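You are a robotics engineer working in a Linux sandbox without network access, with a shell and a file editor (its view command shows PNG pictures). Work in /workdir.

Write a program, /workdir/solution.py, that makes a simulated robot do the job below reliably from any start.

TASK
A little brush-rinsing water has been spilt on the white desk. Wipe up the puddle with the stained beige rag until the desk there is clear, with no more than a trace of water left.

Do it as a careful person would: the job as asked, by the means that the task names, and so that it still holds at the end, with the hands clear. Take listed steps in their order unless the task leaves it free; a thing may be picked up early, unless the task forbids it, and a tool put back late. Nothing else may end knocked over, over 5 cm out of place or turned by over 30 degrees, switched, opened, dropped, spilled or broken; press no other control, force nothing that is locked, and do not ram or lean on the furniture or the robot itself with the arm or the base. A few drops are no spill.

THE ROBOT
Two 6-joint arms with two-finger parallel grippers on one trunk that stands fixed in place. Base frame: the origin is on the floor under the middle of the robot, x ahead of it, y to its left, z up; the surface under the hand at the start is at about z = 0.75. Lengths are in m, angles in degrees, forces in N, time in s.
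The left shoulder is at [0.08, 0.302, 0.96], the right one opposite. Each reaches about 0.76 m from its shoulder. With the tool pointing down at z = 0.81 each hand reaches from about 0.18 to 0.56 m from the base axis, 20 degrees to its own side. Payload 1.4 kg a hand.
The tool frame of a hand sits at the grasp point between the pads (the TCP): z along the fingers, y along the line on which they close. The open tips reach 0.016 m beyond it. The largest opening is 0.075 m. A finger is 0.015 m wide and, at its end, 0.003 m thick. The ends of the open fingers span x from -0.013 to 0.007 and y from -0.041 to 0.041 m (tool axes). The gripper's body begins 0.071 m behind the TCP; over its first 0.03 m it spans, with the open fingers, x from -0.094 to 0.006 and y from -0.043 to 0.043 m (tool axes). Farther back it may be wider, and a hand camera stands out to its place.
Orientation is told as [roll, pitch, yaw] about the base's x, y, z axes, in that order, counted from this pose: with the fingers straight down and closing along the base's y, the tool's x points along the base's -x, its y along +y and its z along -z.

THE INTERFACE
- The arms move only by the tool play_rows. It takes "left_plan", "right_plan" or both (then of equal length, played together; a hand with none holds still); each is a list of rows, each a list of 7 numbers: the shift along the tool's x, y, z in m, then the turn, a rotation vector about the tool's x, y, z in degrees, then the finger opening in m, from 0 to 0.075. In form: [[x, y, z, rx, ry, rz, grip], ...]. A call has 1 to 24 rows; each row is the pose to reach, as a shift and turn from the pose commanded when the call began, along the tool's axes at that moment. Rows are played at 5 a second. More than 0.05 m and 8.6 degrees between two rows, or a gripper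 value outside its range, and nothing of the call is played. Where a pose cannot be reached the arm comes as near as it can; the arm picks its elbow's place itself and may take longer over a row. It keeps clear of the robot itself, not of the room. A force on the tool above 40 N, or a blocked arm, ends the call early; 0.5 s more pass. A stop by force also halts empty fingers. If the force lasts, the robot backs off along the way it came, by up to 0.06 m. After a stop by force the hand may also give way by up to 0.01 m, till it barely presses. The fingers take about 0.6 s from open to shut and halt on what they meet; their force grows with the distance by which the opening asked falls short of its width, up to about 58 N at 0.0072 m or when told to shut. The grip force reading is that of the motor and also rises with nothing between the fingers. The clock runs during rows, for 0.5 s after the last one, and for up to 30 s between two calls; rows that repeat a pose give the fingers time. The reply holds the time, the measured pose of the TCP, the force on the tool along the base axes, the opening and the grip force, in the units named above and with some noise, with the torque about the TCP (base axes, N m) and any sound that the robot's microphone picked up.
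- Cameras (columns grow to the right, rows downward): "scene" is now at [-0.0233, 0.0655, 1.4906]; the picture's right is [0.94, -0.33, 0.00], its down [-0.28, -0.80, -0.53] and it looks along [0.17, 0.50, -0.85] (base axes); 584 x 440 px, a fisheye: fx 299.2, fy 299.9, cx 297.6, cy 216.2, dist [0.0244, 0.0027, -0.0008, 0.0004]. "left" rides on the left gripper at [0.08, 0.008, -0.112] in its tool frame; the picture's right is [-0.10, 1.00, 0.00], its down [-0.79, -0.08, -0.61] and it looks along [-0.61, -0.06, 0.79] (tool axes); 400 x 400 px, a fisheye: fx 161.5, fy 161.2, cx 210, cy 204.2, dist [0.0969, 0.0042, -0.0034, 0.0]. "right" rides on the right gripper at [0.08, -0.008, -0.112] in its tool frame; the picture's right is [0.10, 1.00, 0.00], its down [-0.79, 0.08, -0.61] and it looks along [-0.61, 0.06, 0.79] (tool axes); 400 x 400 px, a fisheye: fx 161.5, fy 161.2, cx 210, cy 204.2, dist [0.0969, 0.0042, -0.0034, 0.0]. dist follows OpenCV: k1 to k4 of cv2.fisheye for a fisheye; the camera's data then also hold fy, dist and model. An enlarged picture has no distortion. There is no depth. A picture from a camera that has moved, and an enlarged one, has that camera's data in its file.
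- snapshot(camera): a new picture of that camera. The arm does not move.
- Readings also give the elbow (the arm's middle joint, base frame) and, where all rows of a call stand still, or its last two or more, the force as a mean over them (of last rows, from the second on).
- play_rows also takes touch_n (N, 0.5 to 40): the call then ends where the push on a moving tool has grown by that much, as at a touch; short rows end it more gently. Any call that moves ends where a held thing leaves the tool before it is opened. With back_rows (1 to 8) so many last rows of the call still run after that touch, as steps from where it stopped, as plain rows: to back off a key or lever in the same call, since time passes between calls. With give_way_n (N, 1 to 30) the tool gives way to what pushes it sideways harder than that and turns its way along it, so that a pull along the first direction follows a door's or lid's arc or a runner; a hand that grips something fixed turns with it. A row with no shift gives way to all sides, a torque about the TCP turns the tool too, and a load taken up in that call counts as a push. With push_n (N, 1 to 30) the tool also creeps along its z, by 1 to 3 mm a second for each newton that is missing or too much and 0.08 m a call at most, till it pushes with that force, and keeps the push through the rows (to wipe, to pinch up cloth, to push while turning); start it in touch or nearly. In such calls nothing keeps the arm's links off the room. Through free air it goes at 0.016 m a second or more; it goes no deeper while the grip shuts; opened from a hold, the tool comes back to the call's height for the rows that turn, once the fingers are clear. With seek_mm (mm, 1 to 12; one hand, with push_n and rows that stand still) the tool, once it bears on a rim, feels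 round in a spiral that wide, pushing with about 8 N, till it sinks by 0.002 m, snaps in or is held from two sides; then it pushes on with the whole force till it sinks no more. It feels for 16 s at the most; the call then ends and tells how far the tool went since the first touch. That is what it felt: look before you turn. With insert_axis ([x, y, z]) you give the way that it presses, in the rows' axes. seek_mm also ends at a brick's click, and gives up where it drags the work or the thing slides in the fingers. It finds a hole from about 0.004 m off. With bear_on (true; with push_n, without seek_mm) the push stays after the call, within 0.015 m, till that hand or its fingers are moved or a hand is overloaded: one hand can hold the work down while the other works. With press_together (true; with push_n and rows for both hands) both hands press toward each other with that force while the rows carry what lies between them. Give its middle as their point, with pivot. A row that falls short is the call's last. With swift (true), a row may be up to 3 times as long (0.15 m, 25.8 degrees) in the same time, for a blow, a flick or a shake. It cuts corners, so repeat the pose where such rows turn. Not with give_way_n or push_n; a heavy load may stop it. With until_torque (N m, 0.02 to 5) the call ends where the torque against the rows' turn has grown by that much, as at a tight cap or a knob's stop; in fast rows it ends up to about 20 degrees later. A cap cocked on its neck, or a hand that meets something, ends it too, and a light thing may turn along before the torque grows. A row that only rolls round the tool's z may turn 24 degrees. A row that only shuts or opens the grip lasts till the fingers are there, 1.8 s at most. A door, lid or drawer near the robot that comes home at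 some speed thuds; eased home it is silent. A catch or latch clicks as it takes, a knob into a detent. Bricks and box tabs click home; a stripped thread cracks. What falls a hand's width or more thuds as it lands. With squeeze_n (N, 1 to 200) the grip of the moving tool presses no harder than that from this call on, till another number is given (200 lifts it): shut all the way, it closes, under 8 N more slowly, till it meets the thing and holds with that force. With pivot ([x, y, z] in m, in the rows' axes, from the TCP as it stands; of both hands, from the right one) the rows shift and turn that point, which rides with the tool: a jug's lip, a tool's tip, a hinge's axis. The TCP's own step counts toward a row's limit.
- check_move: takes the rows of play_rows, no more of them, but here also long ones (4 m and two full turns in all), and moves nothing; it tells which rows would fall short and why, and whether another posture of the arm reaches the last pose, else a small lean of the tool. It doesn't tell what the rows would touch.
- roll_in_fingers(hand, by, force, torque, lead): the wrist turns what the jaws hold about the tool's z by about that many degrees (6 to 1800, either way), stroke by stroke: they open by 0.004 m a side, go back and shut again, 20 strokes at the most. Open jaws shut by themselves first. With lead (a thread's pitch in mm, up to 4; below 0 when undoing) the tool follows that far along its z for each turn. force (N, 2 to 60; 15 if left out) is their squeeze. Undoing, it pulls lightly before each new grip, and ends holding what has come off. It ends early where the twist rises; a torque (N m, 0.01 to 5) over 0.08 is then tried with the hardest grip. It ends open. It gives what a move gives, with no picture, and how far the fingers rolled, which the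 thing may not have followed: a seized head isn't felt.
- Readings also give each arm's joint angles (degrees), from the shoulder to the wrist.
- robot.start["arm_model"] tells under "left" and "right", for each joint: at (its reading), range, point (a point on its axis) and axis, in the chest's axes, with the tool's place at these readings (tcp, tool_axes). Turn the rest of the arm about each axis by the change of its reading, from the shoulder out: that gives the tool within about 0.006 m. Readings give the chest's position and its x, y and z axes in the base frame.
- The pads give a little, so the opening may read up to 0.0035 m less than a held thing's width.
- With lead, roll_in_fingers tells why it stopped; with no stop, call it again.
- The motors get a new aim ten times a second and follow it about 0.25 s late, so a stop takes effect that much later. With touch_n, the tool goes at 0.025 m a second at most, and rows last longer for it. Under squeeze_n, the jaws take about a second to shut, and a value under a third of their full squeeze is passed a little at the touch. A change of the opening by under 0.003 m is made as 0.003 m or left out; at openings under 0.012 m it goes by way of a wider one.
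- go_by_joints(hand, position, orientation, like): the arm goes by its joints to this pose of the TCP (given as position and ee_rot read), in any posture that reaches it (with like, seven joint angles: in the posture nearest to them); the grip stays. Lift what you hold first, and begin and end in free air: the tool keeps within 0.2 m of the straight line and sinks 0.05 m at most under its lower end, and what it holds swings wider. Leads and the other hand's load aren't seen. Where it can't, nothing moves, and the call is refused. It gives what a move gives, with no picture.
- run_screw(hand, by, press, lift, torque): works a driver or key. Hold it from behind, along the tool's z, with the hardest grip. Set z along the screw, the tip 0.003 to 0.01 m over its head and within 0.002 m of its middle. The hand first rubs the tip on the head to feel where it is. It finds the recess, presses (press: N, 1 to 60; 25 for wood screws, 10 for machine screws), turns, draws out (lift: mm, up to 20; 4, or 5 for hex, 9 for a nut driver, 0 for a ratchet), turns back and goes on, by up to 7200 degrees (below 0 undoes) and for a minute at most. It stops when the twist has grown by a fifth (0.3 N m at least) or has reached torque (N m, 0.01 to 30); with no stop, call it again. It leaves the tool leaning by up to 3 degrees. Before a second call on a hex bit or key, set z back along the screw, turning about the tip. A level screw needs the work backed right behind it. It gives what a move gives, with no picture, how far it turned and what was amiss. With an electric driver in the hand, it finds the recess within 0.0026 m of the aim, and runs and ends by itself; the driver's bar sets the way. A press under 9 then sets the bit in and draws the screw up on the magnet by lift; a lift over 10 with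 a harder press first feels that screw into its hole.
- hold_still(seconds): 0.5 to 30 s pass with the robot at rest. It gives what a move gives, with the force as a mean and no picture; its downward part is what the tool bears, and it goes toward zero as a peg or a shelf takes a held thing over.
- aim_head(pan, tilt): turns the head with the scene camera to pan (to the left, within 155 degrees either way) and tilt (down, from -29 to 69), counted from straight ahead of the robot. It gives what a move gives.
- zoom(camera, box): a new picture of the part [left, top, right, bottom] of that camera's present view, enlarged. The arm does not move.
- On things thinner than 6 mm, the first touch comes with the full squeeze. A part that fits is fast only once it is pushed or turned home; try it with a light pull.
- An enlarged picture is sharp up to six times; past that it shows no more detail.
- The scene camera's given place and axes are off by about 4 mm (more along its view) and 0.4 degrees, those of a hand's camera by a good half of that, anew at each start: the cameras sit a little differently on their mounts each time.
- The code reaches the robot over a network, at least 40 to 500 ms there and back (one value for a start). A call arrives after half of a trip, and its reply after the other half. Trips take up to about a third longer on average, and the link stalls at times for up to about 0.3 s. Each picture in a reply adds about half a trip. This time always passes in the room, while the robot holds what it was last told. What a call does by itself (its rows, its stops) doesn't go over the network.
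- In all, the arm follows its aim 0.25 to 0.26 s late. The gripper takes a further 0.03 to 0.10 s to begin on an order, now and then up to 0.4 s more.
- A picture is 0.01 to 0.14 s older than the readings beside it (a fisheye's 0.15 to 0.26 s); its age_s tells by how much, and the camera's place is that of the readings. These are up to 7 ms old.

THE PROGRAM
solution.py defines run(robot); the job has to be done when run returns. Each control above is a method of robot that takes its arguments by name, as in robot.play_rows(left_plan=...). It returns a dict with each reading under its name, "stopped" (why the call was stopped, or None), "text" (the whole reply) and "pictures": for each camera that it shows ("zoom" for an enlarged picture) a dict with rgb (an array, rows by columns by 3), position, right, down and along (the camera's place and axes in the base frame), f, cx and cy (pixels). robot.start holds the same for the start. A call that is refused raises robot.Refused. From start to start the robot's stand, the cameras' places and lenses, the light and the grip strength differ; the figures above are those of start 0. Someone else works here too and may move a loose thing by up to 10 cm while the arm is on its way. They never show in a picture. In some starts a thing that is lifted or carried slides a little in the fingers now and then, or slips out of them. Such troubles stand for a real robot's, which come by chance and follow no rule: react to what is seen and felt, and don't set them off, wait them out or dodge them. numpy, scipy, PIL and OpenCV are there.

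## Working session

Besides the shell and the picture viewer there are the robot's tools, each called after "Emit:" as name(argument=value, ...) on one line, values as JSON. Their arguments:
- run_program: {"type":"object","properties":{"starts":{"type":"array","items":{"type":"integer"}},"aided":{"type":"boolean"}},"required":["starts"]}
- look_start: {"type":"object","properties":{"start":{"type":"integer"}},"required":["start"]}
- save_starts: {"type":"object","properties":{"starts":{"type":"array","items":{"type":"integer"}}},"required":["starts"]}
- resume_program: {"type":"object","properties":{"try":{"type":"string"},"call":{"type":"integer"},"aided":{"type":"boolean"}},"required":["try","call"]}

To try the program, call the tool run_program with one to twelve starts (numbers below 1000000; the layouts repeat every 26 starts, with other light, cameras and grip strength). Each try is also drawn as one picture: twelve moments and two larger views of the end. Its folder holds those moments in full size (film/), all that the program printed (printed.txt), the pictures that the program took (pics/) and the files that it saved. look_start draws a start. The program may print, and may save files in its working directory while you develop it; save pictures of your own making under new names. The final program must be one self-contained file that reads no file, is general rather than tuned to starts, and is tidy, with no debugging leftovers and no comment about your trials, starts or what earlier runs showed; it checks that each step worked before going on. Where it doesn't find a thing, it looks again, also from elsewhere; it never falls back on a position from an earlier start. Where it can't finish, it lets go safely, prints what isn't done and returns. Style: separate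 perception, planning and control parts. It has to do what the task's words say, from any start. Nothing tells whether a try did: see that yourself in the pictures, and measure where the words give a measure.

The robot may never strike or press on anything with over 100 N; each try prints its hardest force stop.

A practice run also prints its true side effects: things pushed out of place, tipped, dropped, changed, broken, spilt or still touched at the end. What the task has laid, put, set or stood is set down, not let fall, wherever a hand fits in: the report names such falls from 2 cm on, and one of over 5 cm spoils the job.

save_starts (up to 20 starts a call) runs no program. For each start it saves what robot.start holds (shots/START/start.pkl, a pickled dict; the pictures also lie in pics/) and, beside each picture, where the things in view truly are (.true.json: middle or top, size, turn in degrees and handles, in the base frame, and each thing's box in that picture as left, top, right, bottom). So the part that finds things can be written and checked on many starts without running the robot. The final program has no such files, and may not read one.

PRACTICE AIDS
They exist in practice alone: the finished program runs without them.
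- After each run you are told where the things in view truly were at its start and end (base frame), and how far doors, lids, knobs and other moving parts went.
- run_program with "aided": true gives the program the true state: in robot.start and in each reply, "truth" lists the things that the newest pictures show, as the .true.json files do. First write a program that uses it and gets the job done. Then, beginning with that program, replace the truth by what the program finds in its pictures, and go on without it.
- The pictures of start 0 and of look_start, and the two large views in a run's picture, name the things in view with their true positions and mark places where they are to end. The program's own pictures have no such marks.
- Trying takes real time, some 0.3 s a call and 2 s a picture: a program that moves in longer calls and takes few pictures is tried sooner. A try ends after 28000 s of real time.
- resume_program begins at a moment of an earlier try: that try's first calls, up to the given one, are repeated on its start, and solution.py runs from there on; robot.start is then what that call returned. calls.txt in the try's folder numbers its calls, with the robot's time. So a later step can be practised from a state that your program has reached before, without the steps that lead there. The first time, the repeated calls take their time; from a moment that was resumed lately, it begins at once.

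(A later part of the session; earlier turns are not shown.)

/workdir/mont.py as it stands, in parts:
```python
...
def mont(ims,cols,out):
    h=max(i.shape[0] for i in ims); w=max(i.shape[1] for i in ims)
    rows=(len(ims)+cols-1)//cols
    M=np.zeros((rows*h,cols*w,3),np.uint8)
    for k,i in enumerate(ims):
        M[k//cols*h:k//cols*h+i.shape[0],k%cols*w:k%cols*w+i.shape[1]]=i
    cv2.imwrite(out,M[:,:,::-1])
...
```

View /workdir/view/scene0.png

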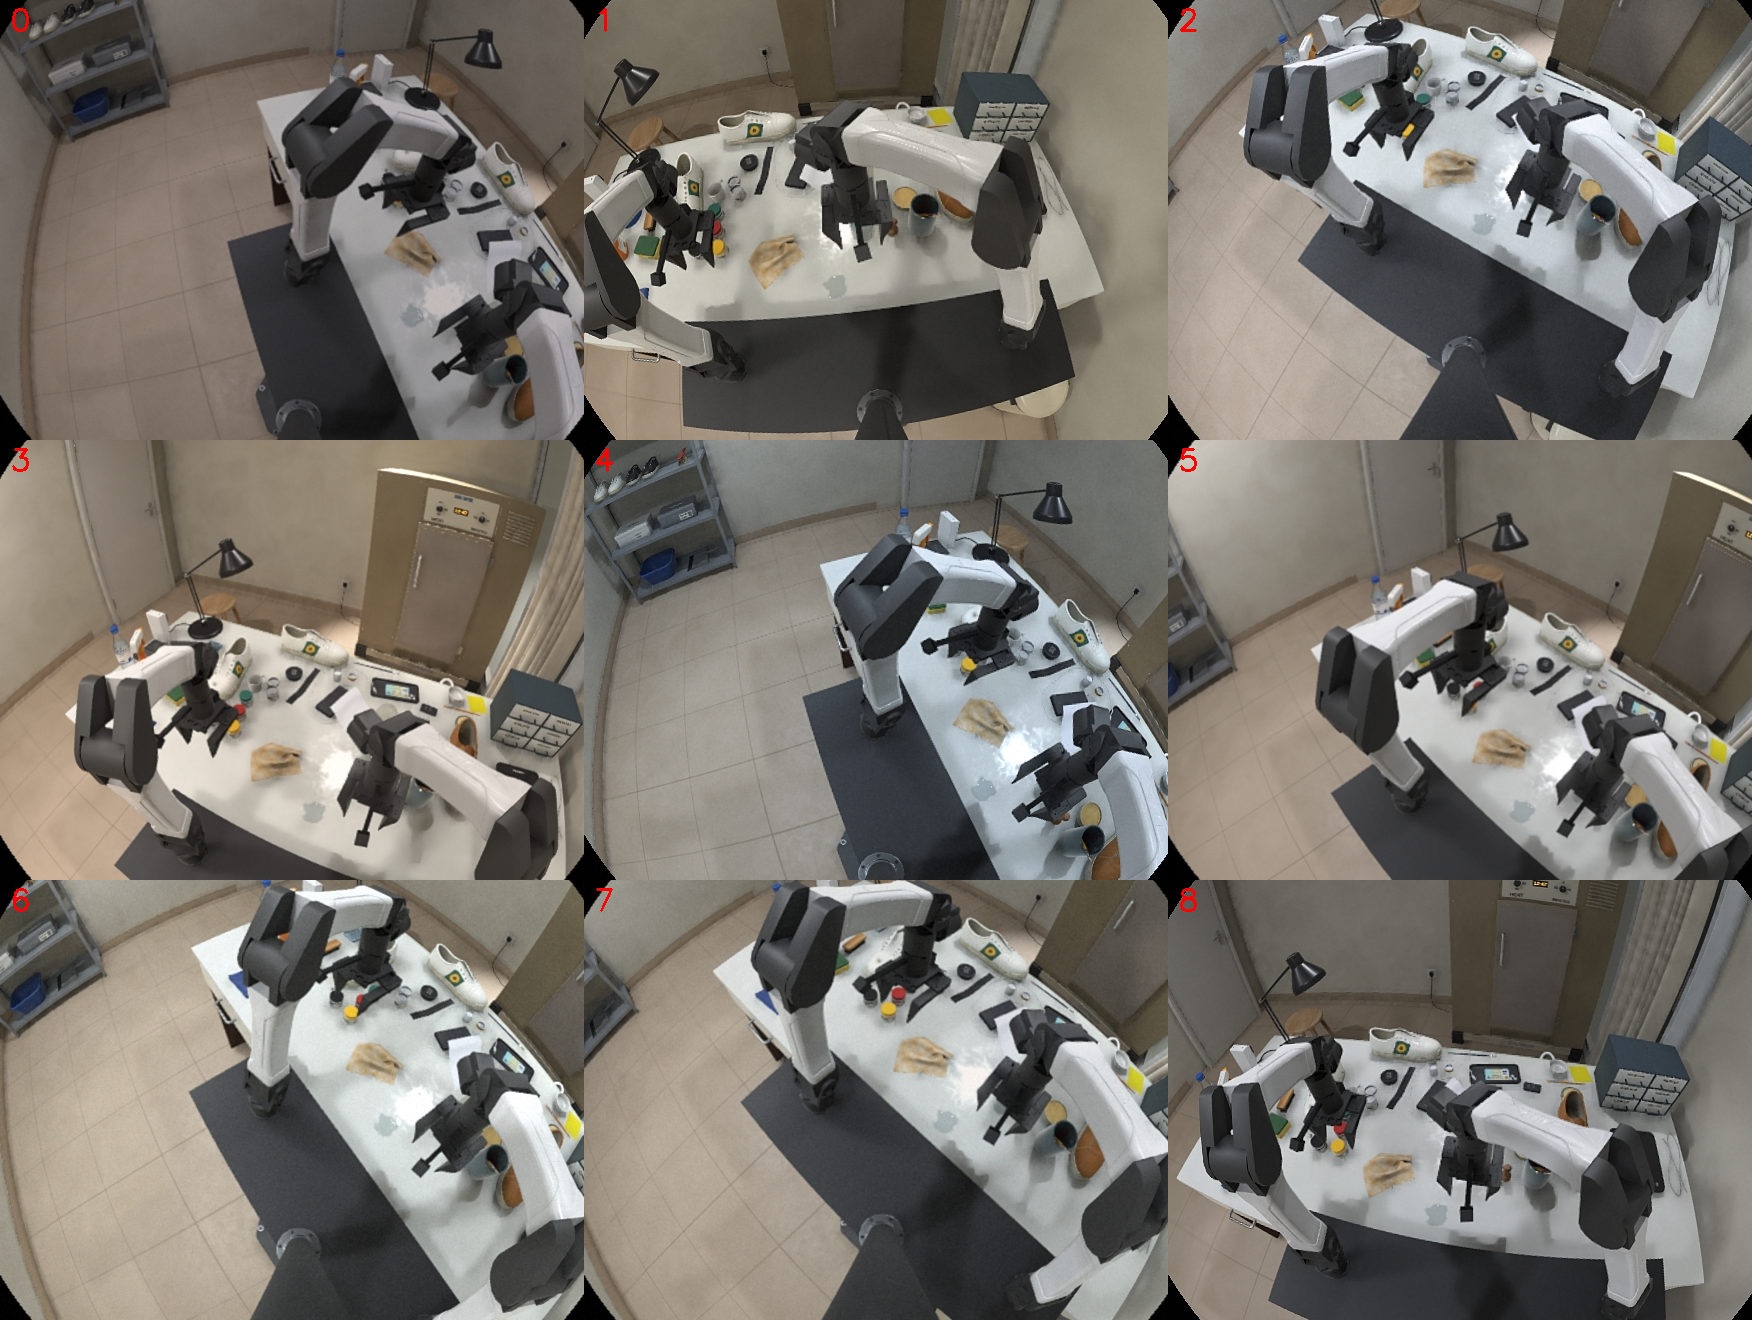

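View /workdir/view/scene1.png

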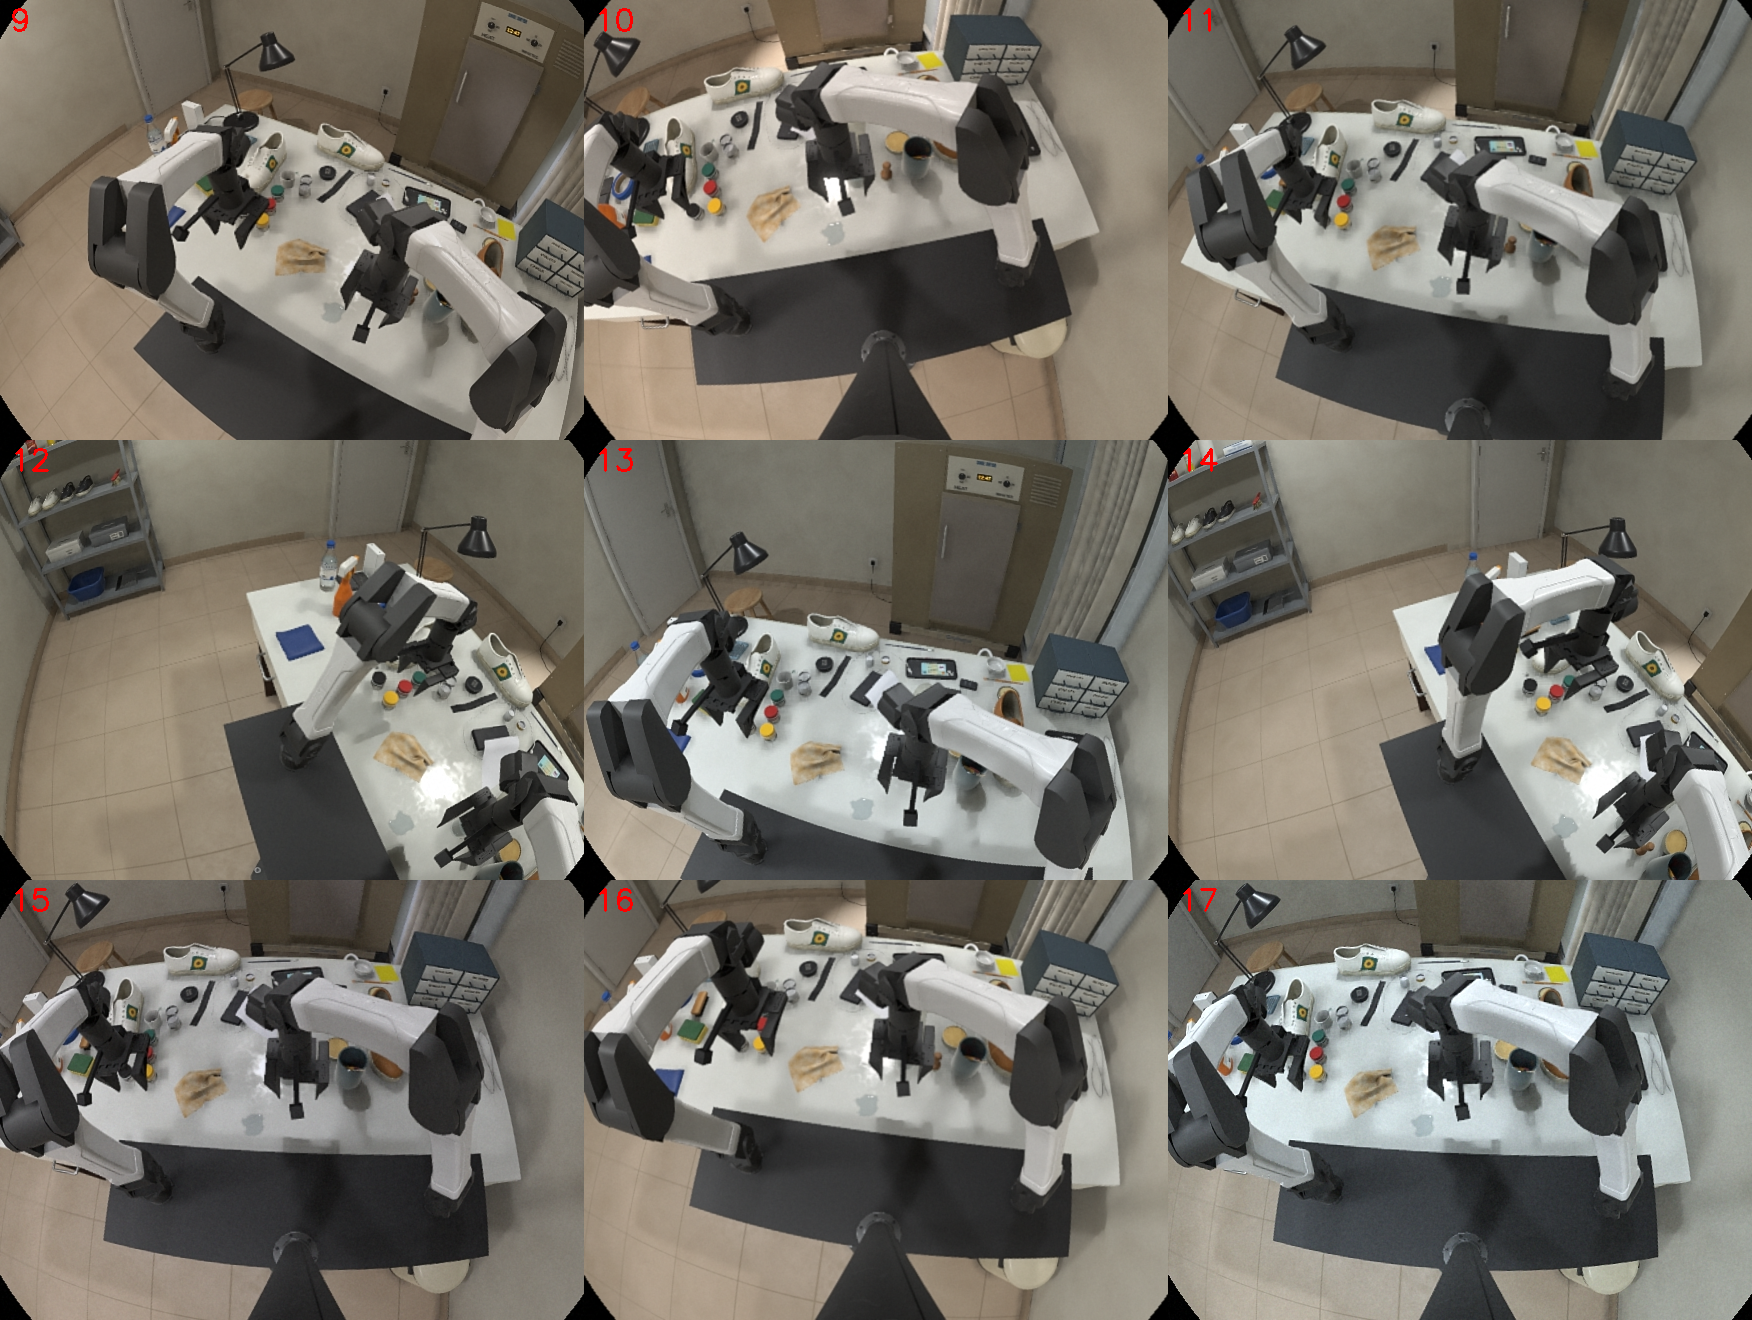

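View /workdir/view/scene2.png

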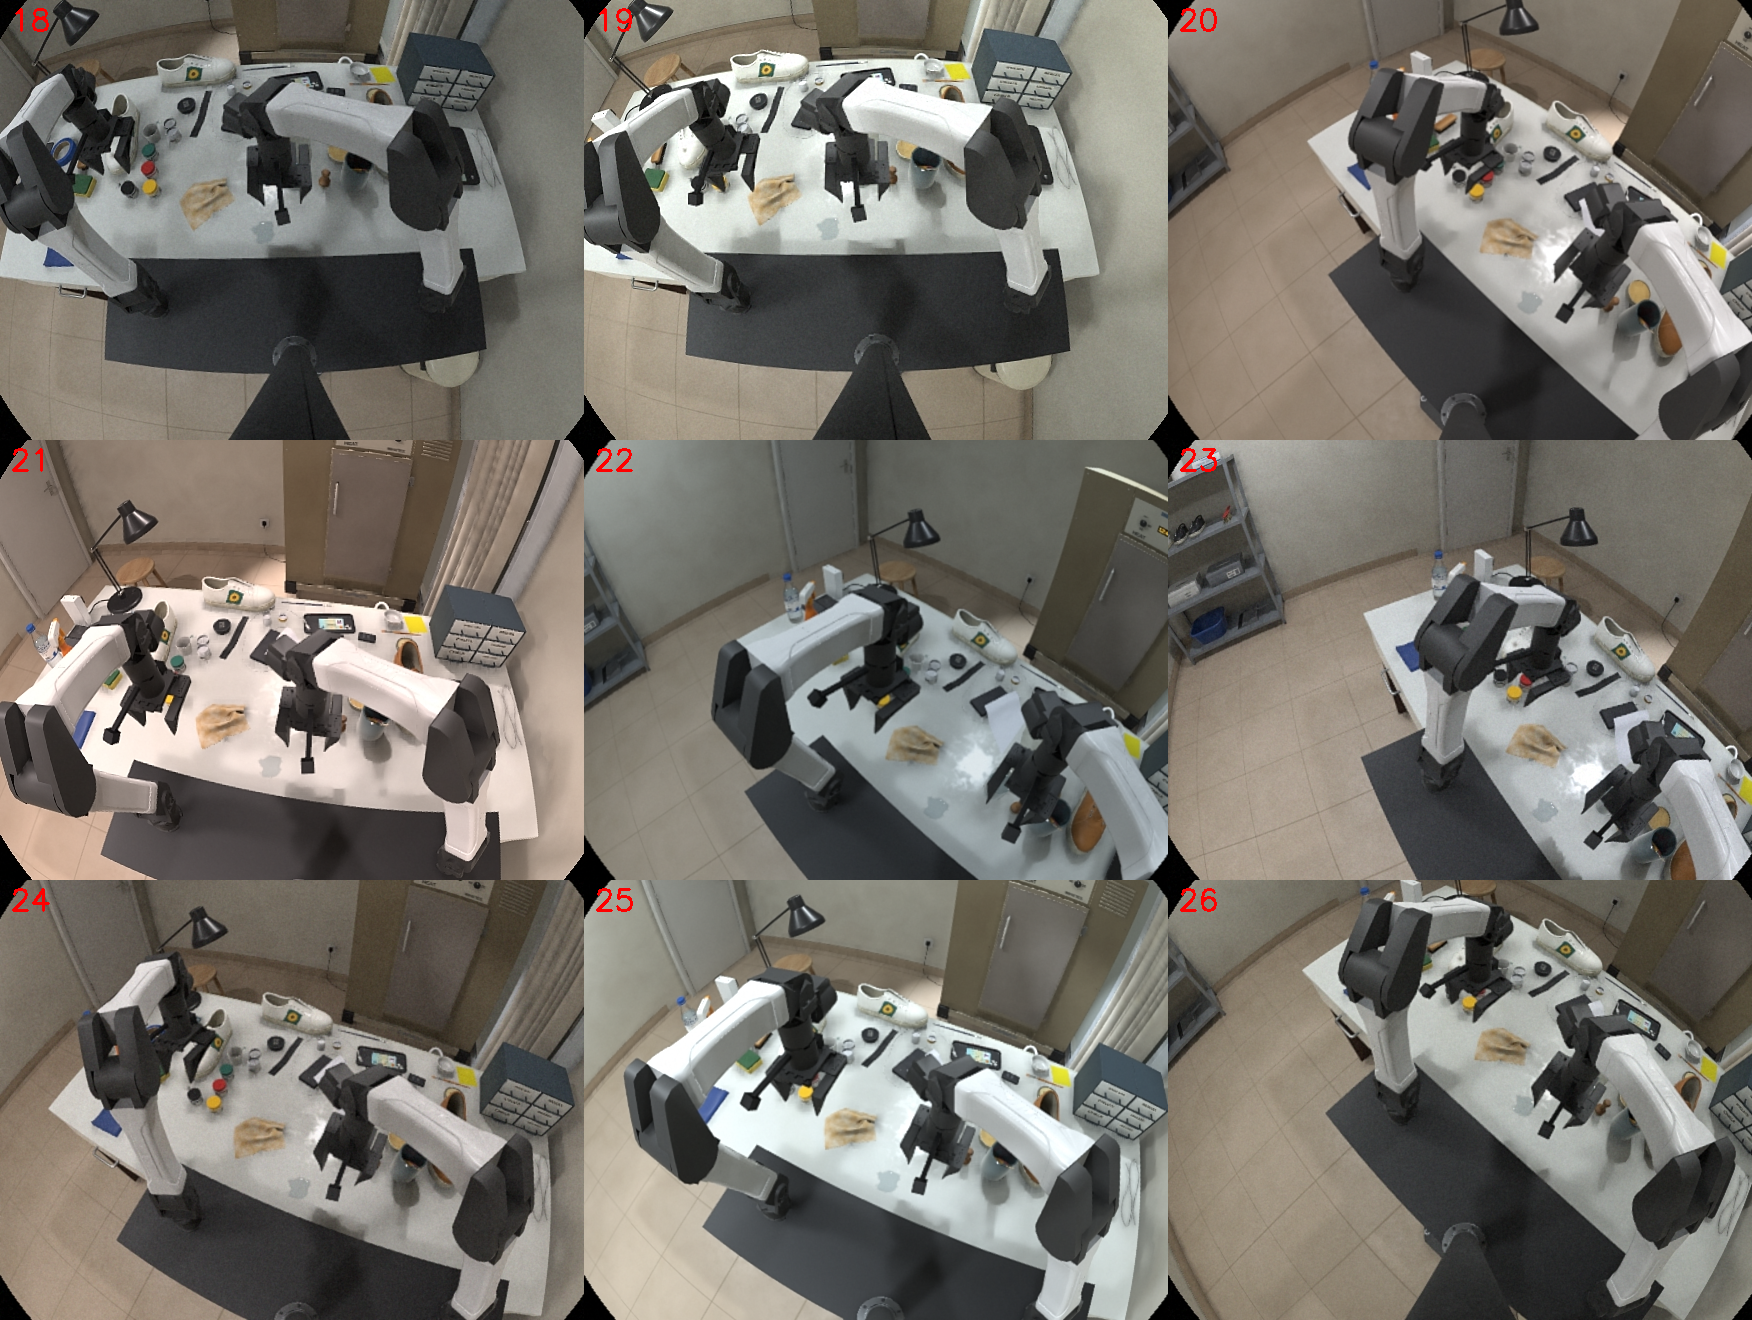

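```bash
cd /workdir; python3 -c "
import json,pickle
names=set()
for s in range(32):
    T={}
    for c in ['scene','left','right']:
        for t in json.load(open(f'shots/{s}/pics/000_{c}.true.json'))['things']: T[t['name']]=t
    names|=set(T)
    d=pickle.load(open(f'shots/{s}/start.pkl','rb'))
    r=T['stained rag']
    print(s,r['centre'],r['top_z'],r['lies_open'],'cup',T.get('rinsing cup',{}).get('centre'),T.get('rinsing cup',{}).get('yaw'),'yj',T.get('yellow paint jar',{}).get('centre'),'L',d['left_position'],'R',d['right_position'],d['head pan, tilt'],d['chest position'])
print(names)
"
cat > geo.py <<'E'
import numpy as np,cv2
def project(pic,P):
    P=np.asarray(P,float)
    d=P-np.asarray(pic['position'])
    x=d@np.asarray(pic['right']);y=d@np.asarray(pic['down']);z=d@np.asarray(pic['along'])
    fy=pic.get('fy',pic['f'])
    if pic.get('model')=='fisheye':
        r=np.hypot(x,y)+1e-12; th=np.arctan2(r,z); k=pic['dist']
        td=th*(1+k[0]*th**2+k[1]*th**4+k[2]*th**6+k[3]*th**8)
        return np.stack([pic['cx']+pic['f']*td*x/r,pic['cy']+fy*td*y/r],-1)
    return np.stack([pic['cx']+pic['f']*x/z,pic['cy']+fy*y/z],-1)
def topview(pic,x0,x1,y0,y1,z=0.75,res=0.001):
    xs=np.arange(x1,x0,-res);ys=np.arange(y1,y0,-res)
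    X,Y=np.meshgrid(xs,ys,indexing='ij')
    uv=project(pic,np.stack([X,Y,np.full_like(X,z)],-1)).astype(np.float32)
    return cv2.remap(pic['rgb'],uv[...,0],uv[...,1],cv2.INTER_CUBIC)
E
python3 -c "
from geo import *;from mont import mont;import pickle
ims=[]
for s in range(12):
    d=pickle.load(open(f'shots/{s}/start.pkl','rb'))
    im=topview(d['pictures']['scene'],0.1,0.6,-0.1,0.5,res=0.00125)
    cv2.putText(im,str(s),(10,30),0,1,(255,0,0),2)
    ims.append(im)
mont(ims,4,'view/top.png')
"
```

```text
0 [0.409, 0.284, 0.757] 0.776 0.71 cup [0.446, 0.037, 0.793] 180.0 yj [0.434, 0.446, 0.771] L [0.2908, 0.3213, 0.936] R [0.2719, 0.0161, 0.9113] [70.9, 58.2] [-0.0001, -0.0, 0.96]
1 [0.359, 0.234, 0.757] 0.776 0.71 cup [0.396, -0.013, 0.793] 180.0 yj [0.384, 0.396, 0.771] L [0.2846, 0.3811, 0.9101] R [0.2715, 0.0108, 0.9626] [-7.5, 59.5] [-0.0001, -0.0001, 0.96]
2 [0.359, 0.284, 0.757] 0.776 0.71 cup [0.396, 0.037, 0.793] 180.0 yj [0.384, 0.446, 0.771] L [0.2575, 0.3665, 0.9099] R [0.2699, 0.0339, 0.9119] [30.5, 68.8] [-0.0, -0.0002, 0.96]
3 [0.409, 0.284, 0.757] 0.776 0.71 cup [0.446, 0.037, 0.793] 180.0 yj [0.434, 0.446, 0.771] L [0.2677, 0.4038, 0.9346] R [0.2713, 0.0107, 0.9119] [25.4, 39.7] [0.0002, -0.0002, 0.96]
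4 [0.359, 0.234, 0.757] 0.776 0.71 cup [0.396, -0.013, 0.793] 180.0 yj [0.384, 0.396, 0.771] L [0.2743, 0.3273, 0.9366] R [0.271, 0.021, 0.9112] [68.5, 55.7] [-0.0001, -0.0001, 0.96]
5 [0.359, 0.284, 0.757] 0.776 0.71 cup [0.396, 0.037, 0.793] 180.0 yj [0.384, 0.446, 0.771] L [0.2461, 0.3568, 1.0136] R [0.27, 0.0367, 0.9116] [46.4, 44.6] [-0.0, 0.0001, 0.9598]
6 [0.409, 0.284, 0.757] 0.776 0.71 cup [0.446, 0.037, 0.793] 180.0 yj [0.434, 0.446, 0.771] L [0.3366, 0.3751, 0.9693] R [0.2712, 0.0157, 0.9118] [56.9, 65.9] [0.0, 0.0, 0.96]
7 [0.359, 0.234, 0.757] 0.776 0.71 cup [0.396, -0.013, 0.793] 180.0 yj [0.384, 0.396, 0.771] L [0.3029, 0.2996, 0.9599] R [0.2733, 0.0019, 0.9106] [44.9, 68.8] [-0.0, 0.0, 0.96]
8 [0.359, 0.284, 0.757] 0.776 0.71 cup [0.396, 0.037, 0.793] 180.0 yj [0.384, 0.446, 0.771] L [0.3231, 0.364, 0.9376] R [0.2681, 0.0437, 0.9113] [9.2, 49.3] [-0.0001, 0.0, 0.96]
9 [0.409, 0.284, 0.757] 0.776 0.71 cup [0.446, 0.037, 0.793] 180.0 yj [0.434, 0.446, 0.771] L [0.251, 0.3818, 0.9595] R [0.2677, 0.043, 0.9389] [33.0, 50.8] [0.0002, -0.0001, 0.9601]
10 [0.359, 0.234, 0.757] 0.776 0.71 cup [0.396, -0.013, 0.793] 180.0 yj [0.384, 0.396, 0.771] L [0.2968, 0.4042, 0.9676] R [0.2705, 0.0232, 0.9399] [-10.8, 68.8] [0.0001, 0.0001, 0.96]
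11 [0.359, 0.284, 0.757] 0.776 0.71 cup [0.396, 0.037, 0.793] 180.0 yj [0.384, 0.446, 0.771] L [0.3026, 0.4482, 0.9107] R [0.2685, 0.0481, 0.9107] [9.8, 58.1] [0.0002, 0.0001, 0.9601]
12 [0.359, 0.234, 0.757] 0.776 0.71 cup [0.396, -0.013, 0.793] 180.0 yj [0.384, 0.396, 0.771] L [0.3869, 0.3712, 0.911] R [0.2736, -0.0022, 0.9108] [70.6, 50.1] [-0.0001, 0.0002, 0.96]
13 [0.359, 0.284, 0.757] 0.776 0.71 cup [0.396, 0.037, 0.793] 180.0 yj [0.384, 0.446, 0.771] L [0.2683, 0.3966, 0.997] R [0.271, 0.0163, 0.9108] [14.6, 43.6] [0.0, 0.0001, 0.9599]
14 [0.359, 0.234, 0.757] 0.776 0.71 cup [0.396, -0.013, 0.793] 180.0 yj [0.384, 0.396, 0.771] L [0.31, 0.3212, 1.0293] R [0.2696, 0.0351, 0.9123] [65.5, 47.6] [0.0001, 0.0001, 0.9601]
15 [0.359, 0.284, 0.757] 0.776 0.71 cup [0.396, 0.037, 0.793] 180.0 yj [0.384, 0.446, 0.771] L [0.268, 0.3955, 0.9308] R [0.2711, 0.0183, 0.9115] [2.3, 65.6] [-0.0001, 0.0001, 0.96]
16 [0.359, 0.234, 0.757] 0.776 0.71 cup [0.396, -0.013, 0.793] 180.0 yj [0.384, 0.396, 0.771] L [0.2618, 0.2967, 0.9895] R [0.2713, 0.013, 0.9117] [7.5, 68.8] [-0.0, 0.0001, 0.9601]
17 [0.359, 0.284, 0.757] 0.776 0.71 cup [0.396, 0.037, 0.793] 180.0 yj [0.384, 0.446, 0.771] L [0.2717, 0.4178, 0.9396] R [0.2701, 0.0311, 0.9114] [2.3, 65.7] [-0.0, -0.0001, 0.96]
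18 [0.359, 0.234, 0.757] 0.776 0.71 cup [0.396, -0.013, 0.793] 180.0 yj [0.384, 0.396, 0.771] L [0.346, 0.4097, 0.9566] R [0.2703, 0.0247, 0.9115] [-1.8, 68.8] [0.0002, -0.0001, 0.96]
19 [0.359, 0.284, 0.757] 0.776 0.71 cup [0.396, 0.037, 0.793] 180.0 yj [0.384, 0.446, 0.771] L [0.3038, 0.3181, 0.9104] R [0.2693, 0.0404, 0.9116] [-1.0, 68.8] [0.0002, 0.0002, 0.9601]
20 [0.359, 0.234, 0.757] 0.776 0.71 cup [0.396, -0.013, 0.793] 180.0 yj [0.384, 0.396, 0.771] L [0.3065, 0.3931, 0.9106] R [0.2725, 0.0126, 0.9363] [46.1, 58.5] [-0.0002, 0.0001, 0.96]
21 [0.359, 0.284, 0.757] 0.776 0.71 cup [0.396, 0.037, 0.793] 180.0 yj [0.384, 0.446, 0.771] L [0.2307, 0.3472, 0.9526] R [0.2695, 0.0368, 0.9112] [9.4, 51.1] [-0.0, -0.0, 0.9599]
22 [0.359, 0.284, 0.757] 0.776 0.71 cup [0.396, 0.037, 0.793] 180.0 yj [0.384, 0.446, 0.771] L [0.2186, 0.3286, 1.0026] R [0.2715, 0.003, 0.9668] [45.9, 45.0] [-0.0001, 0.0, 0.9598]
23 [0.359, 0.284, 0.757] 0.776 0.71 cup [0.396, 0.037, 0.793] 180.0 yj [0.384, 0.446, 0.771] L [0.319, 0.3716, 0.9305] R [0.2695, 0.0366, 0.9116] [60.0, 46.9] [0.0, -0.0, 0.96]
24 [0.359, 0.284, 0.757] 0.776 0.71 cup [0.396, 0.037, 0.793] 180.0 yj [0.384, 0.446, 0.771] L [0.31, 0.4598, 1.0012] R [0.2691, 0.0353, 0.9112] [22.7, 54.0] [0.0001, -0.0, 0.9601]
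25 [0.359, 0.284, 0.757] 0.776 0.71 cup [0.396, 0.037, 0.793] 180.0 yj [0.384, 0.446, 0.771] L [0.2448, 0.3098, 1.0109] R [0.2683, 0.0435, 0.9111] [25.3, 55.0] [0.0, 0.0001, 0.9599]
26 [0.409, 0.284, 0.757] 0.776 0.71 cup [0.446, 0.037, 0.793] 180.0 yj [0.434, 0.446, 0.771] L [0.3211, 0.3598, 0.933] R [0.2668, 0.0532, 0.9112] [44.0, 67.5] [0.0001, 0.0001, 0.96]
27 [0.359, 0.234, 0.757] 0.776 0.71 cup [0.396, -0.013, 0.793] 180.0 yj [0.384, 0.396, 0.771] L [0.3327, 0.3653, 0.9111] R [0.2727, 0.0026, 0.9107] [52.5, 66.6] [-0.0, -0.0001, 0.96]
28 [0.359, 0.284, 0.757] 0.776 0.71 cup [0.396, 0.037, 0.793] 180.0 yj [0.384, 0.446, 0.771] L [0.2874, 0.3968, 0.9836] R [0.2716, 0.0033, 0.9431] [13.2, 68.8] [0.0001, -0.0, 0.96]
29 [0.409, 0.284, 0.757] 0.776 0.71 cup [0.446, 0.037, 0.793] 180.0 yj [0.434, 0.446, 0.771] L [0.2869, 0.4263, 1.0016] R [0.2714, 0.0024, 0.9523] [11.4, 57.5] [0.0001, -0.0, 0.9601]
30 [0.359, 0.234, 0.757] 0.776 0.71 cup [0.396, -0.013, 0.793] 180.0 yj [0.384, 0.396, 0.771] L [0.3055, 0.3665, 1.0111] R [0.2713, 0.0128, 0.911] [66.7, 68.8] [-0.0001, -0.0, 0.9599]
31 [0.359, 0.284, 0.757] 0.776 0.71 cup [0.396, 0.037, 0.793] 180.0 yj [0.384, 0.446, 0.771] L [0.322, 0.4314, 0.9385] R [0.272, 0.0177, 0.9113] [20.4, 49.7] [0.0, 0.0, 0.9601]
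{'yellow paint brush', 'red paint jar', 'brown sneaker', 'rinsing cup', 'brush pot', 'yellow jar cap', 'green jar cap', 'black paint jar', 'green paint jar', 'mixing cup', 'black jar cap', 'grey insole', 'stained rag', 'middle desk drawer', 'white paint jar', 'open wax tin', 'paper tissue', 'red paint brush', 'wax dauber', 'red jar cap', 'yellow paint jar'}
```

View /workdir/view/top.png

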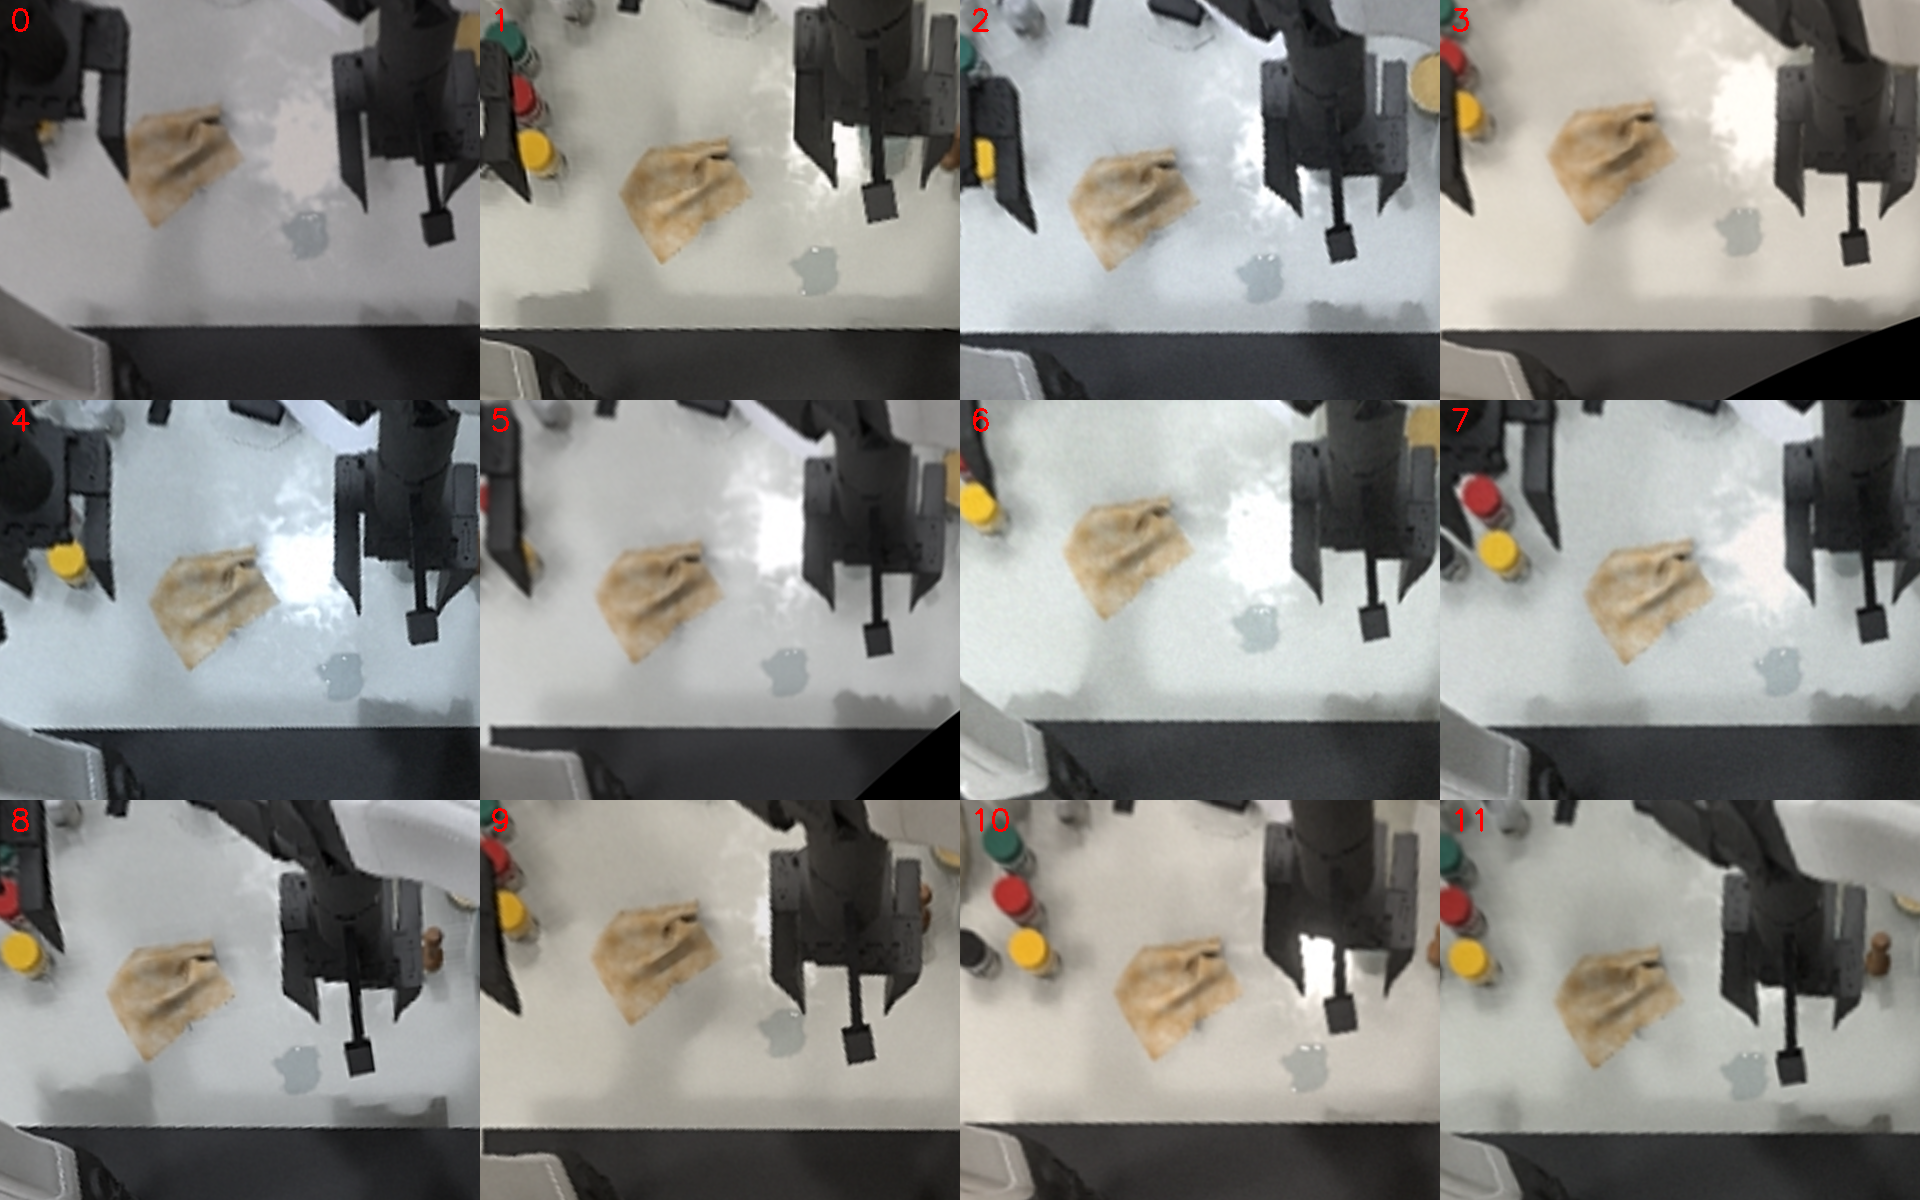

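```bash
cd /workdir; cat > solution.py <<'E'
import numpy as np, pickle
from scipy.spatial.transform import Rotation as Rot
R0=np.diag([-1.,1.,-1.])
def rot(rpy): return Rot.from_euler('xyz',rpy,degrees=True).as_matrix()@R0
class B:
    def __init__(s,robot): s.r=robot; s.last=robot.start; s.n=0
    def call(s,name,**k):
        o=getattr(s.r,name)(**k); s.n+=1
        print('#',s.n,name,{a:b for a,b in k.items() if 'plan' not in a}); print(o['text'])
        pickle.dump(o,open(f'r{s.n:03d}.pkl','wb'))
        if 'left_position' in o: s.last=o
        return o
    def rows(s,h,p,rpy,g,step=0.035):
        p0=np.array(s.last[h+'_position']);Ra=rot(s.last[h+'_ee_rot'])
        d=Ra.T@(np.array(p)-p0); rv=Rot.from_matrix(Ra.T@rot(rpy)).as_rotvec(degrees=True)
        n=int(max(np.linalg.norm(d)/step,np.linalg.norm(rv)/7))+1
        return [list(d*i/n)+list(rv*i/n)+[g] for i in range(1,n+1)]
    def go(s,h,p,rpy,g=0.075,**k):
        return s.call('play_rows',**{h+'_plan':s.rows(h,p,rpy,g)},**k)
def run(robot):
    b=B(robot)
    b.go('right',[0.27,0.0,1.02],[0,0,0])
    b.go('right',[0.27,-0.25,1.02],[0,0,0])
    b.go('left',[0.28,0.45,1.0],[0,0,0])
    b.call('aim_head',pan=20,tilt=66)
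    o=b.call('snapshot',camera='scene')
    o=b.call('zoom',camera='scene',box=[180,110,420,290])
    b.go('left',[0.30,0.12,0.92],[0,0,0])
    b.call('snapshot',camera='left')
    b.call('snapshot',camera='right')
    b.call('snapshot',camera='scene')
    for yaw in [-90,-45,0,30,45,60,90]:
        o=b.call('check_move',left_plan=[b.rows('left',[0.22,0.07,0.765],[0,0,yaw],0)[-1]])
    b.go('right',[0.27,-0.15,0.97],[-50,0,0])
    b.call('snapshot',camera='right')
E
```

```text
(no output)
```

Emit:
run_program(starts=[1], aided=true)

```text
start 1: the program ran to its end; ended at 16 s after 19 calls; force stops 0; side effects: none; picture: runs/003_start1/film.png
truly, at the start (base frame, m): stained rag middle [0.359, 0.234, 0.757], its own corners [[0.423, 0.179, 0.753], [0.352, 0.149, 0.751], [0.266, 0.263, 0.751], [0.362, 0.272, 0.751]], 71% lying open; yellow jar cap middle [0.384, 0.396, 0.789], turned -90.0 degrees; yellow paint jar middle [0.384, 0.396, 0.771], turned -90.0 degrees; black jar cap middle [0.386, 0.472, 0.789], turned -90.0 degrees; black paint jar middle [0.386, 0.472, 0.771], turned -90.0 degrees; red jar cap middle [0.447, 0.416, 0.789], turned -90.0 degrees; rinsing cup middle [0.396, -0.013, 0.793], turned 180.0 degrees; red paint jar middle [0.447, 0.416, 0.771], turned -90.0 degrees; yellow paint brush middle [0.384, -0.169, 0.837], turned -178.0 degrees; red paint brush middle [0.385, -0.182, 0.838], turned 179.0 degrees; wax dauber middle [0.392, -0.092, 0.785], turned 180.0 degrees; green jar cap middle [0.51, 0.428, 0.789], turned -90.0 degrees; green paint jar middle [0.51, 0.428, 0.771], turned -90.0 degrees; brush pot middle [0.405, -0.175, 0.8], turned 180.0 degrees; white paint jar middle [0.574, 0.362, 0.771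], turned -90.0 degrees; open wax tin middle [0.49, -0.145, 0.76], turned 180.0 degrees
truly, at the end (base frame, m): stained rag middle [0.359, 0.234, 0.757], its own corners [[0.423, 0.179, 0.753], [0.352, 0.149, 0.751], [0.266, 0.263, 0.751], [0.362, 0.272, 0.751]], 71% lying open; red paint brush middle [0.385, -0.182, 0.838], turned 179.0 degrees; rinsing cup middle [0.396, -0.013, 0.793], turned 180.0 degrees; yellow paint brush middle [0.384, -0.169, 0.837], turned -178.0 degrees; brush pot middle [0.405, -0.175, 0.8], turned 180.0 degrees; wax dauber middle [0.392, -0.092, 0.785], turned 180.0 degrees; yellow jar cap middle [0.384, 0.396, 0.789], turned -90.0 degrees; yellow paint jar middle [0.384, 0.396, 0.771], turned -90.0 degrees; red jar cap middle [0.447, 0.416, 0.789], turned -90.0 degrees; open wax tin middle [0.49, -0.145, 0.76], turned 180.0 degrees; brown sneaker middle [0.529, -0.285, 0.801], turned -176.0 degrees; red paint jar middle [0.447, 0.416, 0.771], turned -90.0 degrees; paper tissue middle [0.627, 0.087, 0.757], its own corners [[0.739, 0.119, 0.761], [0.602, 0.163, 0.769], [0.506, 0.03, 0.75], [0.66, 0.033, 0.75]], 100% lying open; grey insole middle [0.582, -0.027, 0.752], turned 3.0 degrees; black jar cap middle [0.386, 0.472, 0.789], turned -90.0 degrees; power bank middle [0.643, 0.16, 0.758], turned 162.0 degrees
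t_position: [0.2977, 0.12, 0.9222]
left_ee_rot: [-0.8, 0.3, 0.2]
left_force: [-5.4, 4.2, -1.5]
left_torque: [-0.04, 0.04, -0.08]
left_width: 0.075
left_gripper_force: 0.0
left_joint angles: [32.1, 14.7, 0.0, 101.2, 63.9, 89.1, 32.3]
left_elbow: [0.1339, 0.2541, 1.2149]
right_position: [0.2704, -0.2545, 1.0307]
right_ee_rot: [-0.5, -0.1, -0.5]
right_force: [2.4, 0.9, 1.2]
right_torque: [-0.02, -0.08, -0.07]
right_width: 0.075
right_gripper_force: 0.0
right_joint angles: [10.3, -2.0, 0.0, 95.0, 87.0, 90.5, 10.9]
right_elbow: [0.0701, -0.2979, 1.2241]
left joints allow a turn about the tool's z of: [160.0, -80.0]
chest position: [-0.0001, -0.0001, 0.96]
chest axes: [[1.0, 0.0, 0.0], [0.0, 1.0, 0.0], [0.0, 0.0, 1.0]]
head pan, tilt: [19.9, 65.9]
# 8 snapshot {'camera': 'left'}
taken
# 9 snapshot {'camera': 'right'}
taken
# 10 snapshot {'camera': 'scene'}
taken
# 11 check_move {}
left hand would fall short: row 1 (row 1: the arm would meet the robot's body; short by 0.007 m and 3.0 degrees; no clear posture reaches the last pose from here; it does with the tool turned by [0.0, 15.0, 0.0] degrees about the base axes)
# 12 check_move {}
every row is in reach
# 13 check_move {}
every row is in reach
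# 14 check_move {}
every row is in reach
# 15 check_move {}
every row is in reach
# 16 check_move {}
every row is in reach
# 17 check_move {}
left hand would fall short: row 1 (row 1: joint 6 at its end (1 is at the shoulder); short by 0.032 m and 16.0 degrees; no clear posture reaches the last pose from here)
# 18 play_rows {}
time_s: 15.8
left_position: [0.2978, 0.1198, 0.9223]
left_ee_rot: [-0.9, 0.3, 0.2]
left_force: [-2.9, 2.5, -1.1]
left_torque: [0.01, 0.02, -0.05]
left_width: 0.075
left_gripper_force: 0.1
left_joint angles: [32.1, 14.7, 0.0, 101.2, 63.9, 89.1, 32.3]
left_elbow: [0.1339, 0.2541, 1.2149]
right_position: [0.2685, -0.2281, 1.016]
right_ee_rot: [-12.6, -0.7, 0.1]
right_force: [-0.6, -1.4, 0.9]
right_torque: [0.07, -0.07, 0.01]
right_width: 0.075
right_gripper_force: 0.0
right_joint angles: [23.4, 1.8, 0.0, 95.5, 87.2, 101.8, 23.8]
right_elbow: [0.0861, -0.2891, 1.2239]
right hand out of reach, approached as far as the arm can: row 3 (row 3: joint 4 at its end (1 is at the shoulder); short by 0.013 m and 6.0 degrees)
right joints allow a turn about the tool's z of: [40.0, -100.0]
chest position: [-0.0001, -0.0001, 0.96]
chest axes: [[1.0, 0.0, 0.0], [0.0, 1.0, 0.0], [0.0, 0.0, 1.0]]
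head pan, tilt: [19.9, 65.9]
# 19 snapshot {'camera': 'right'}
taken
```

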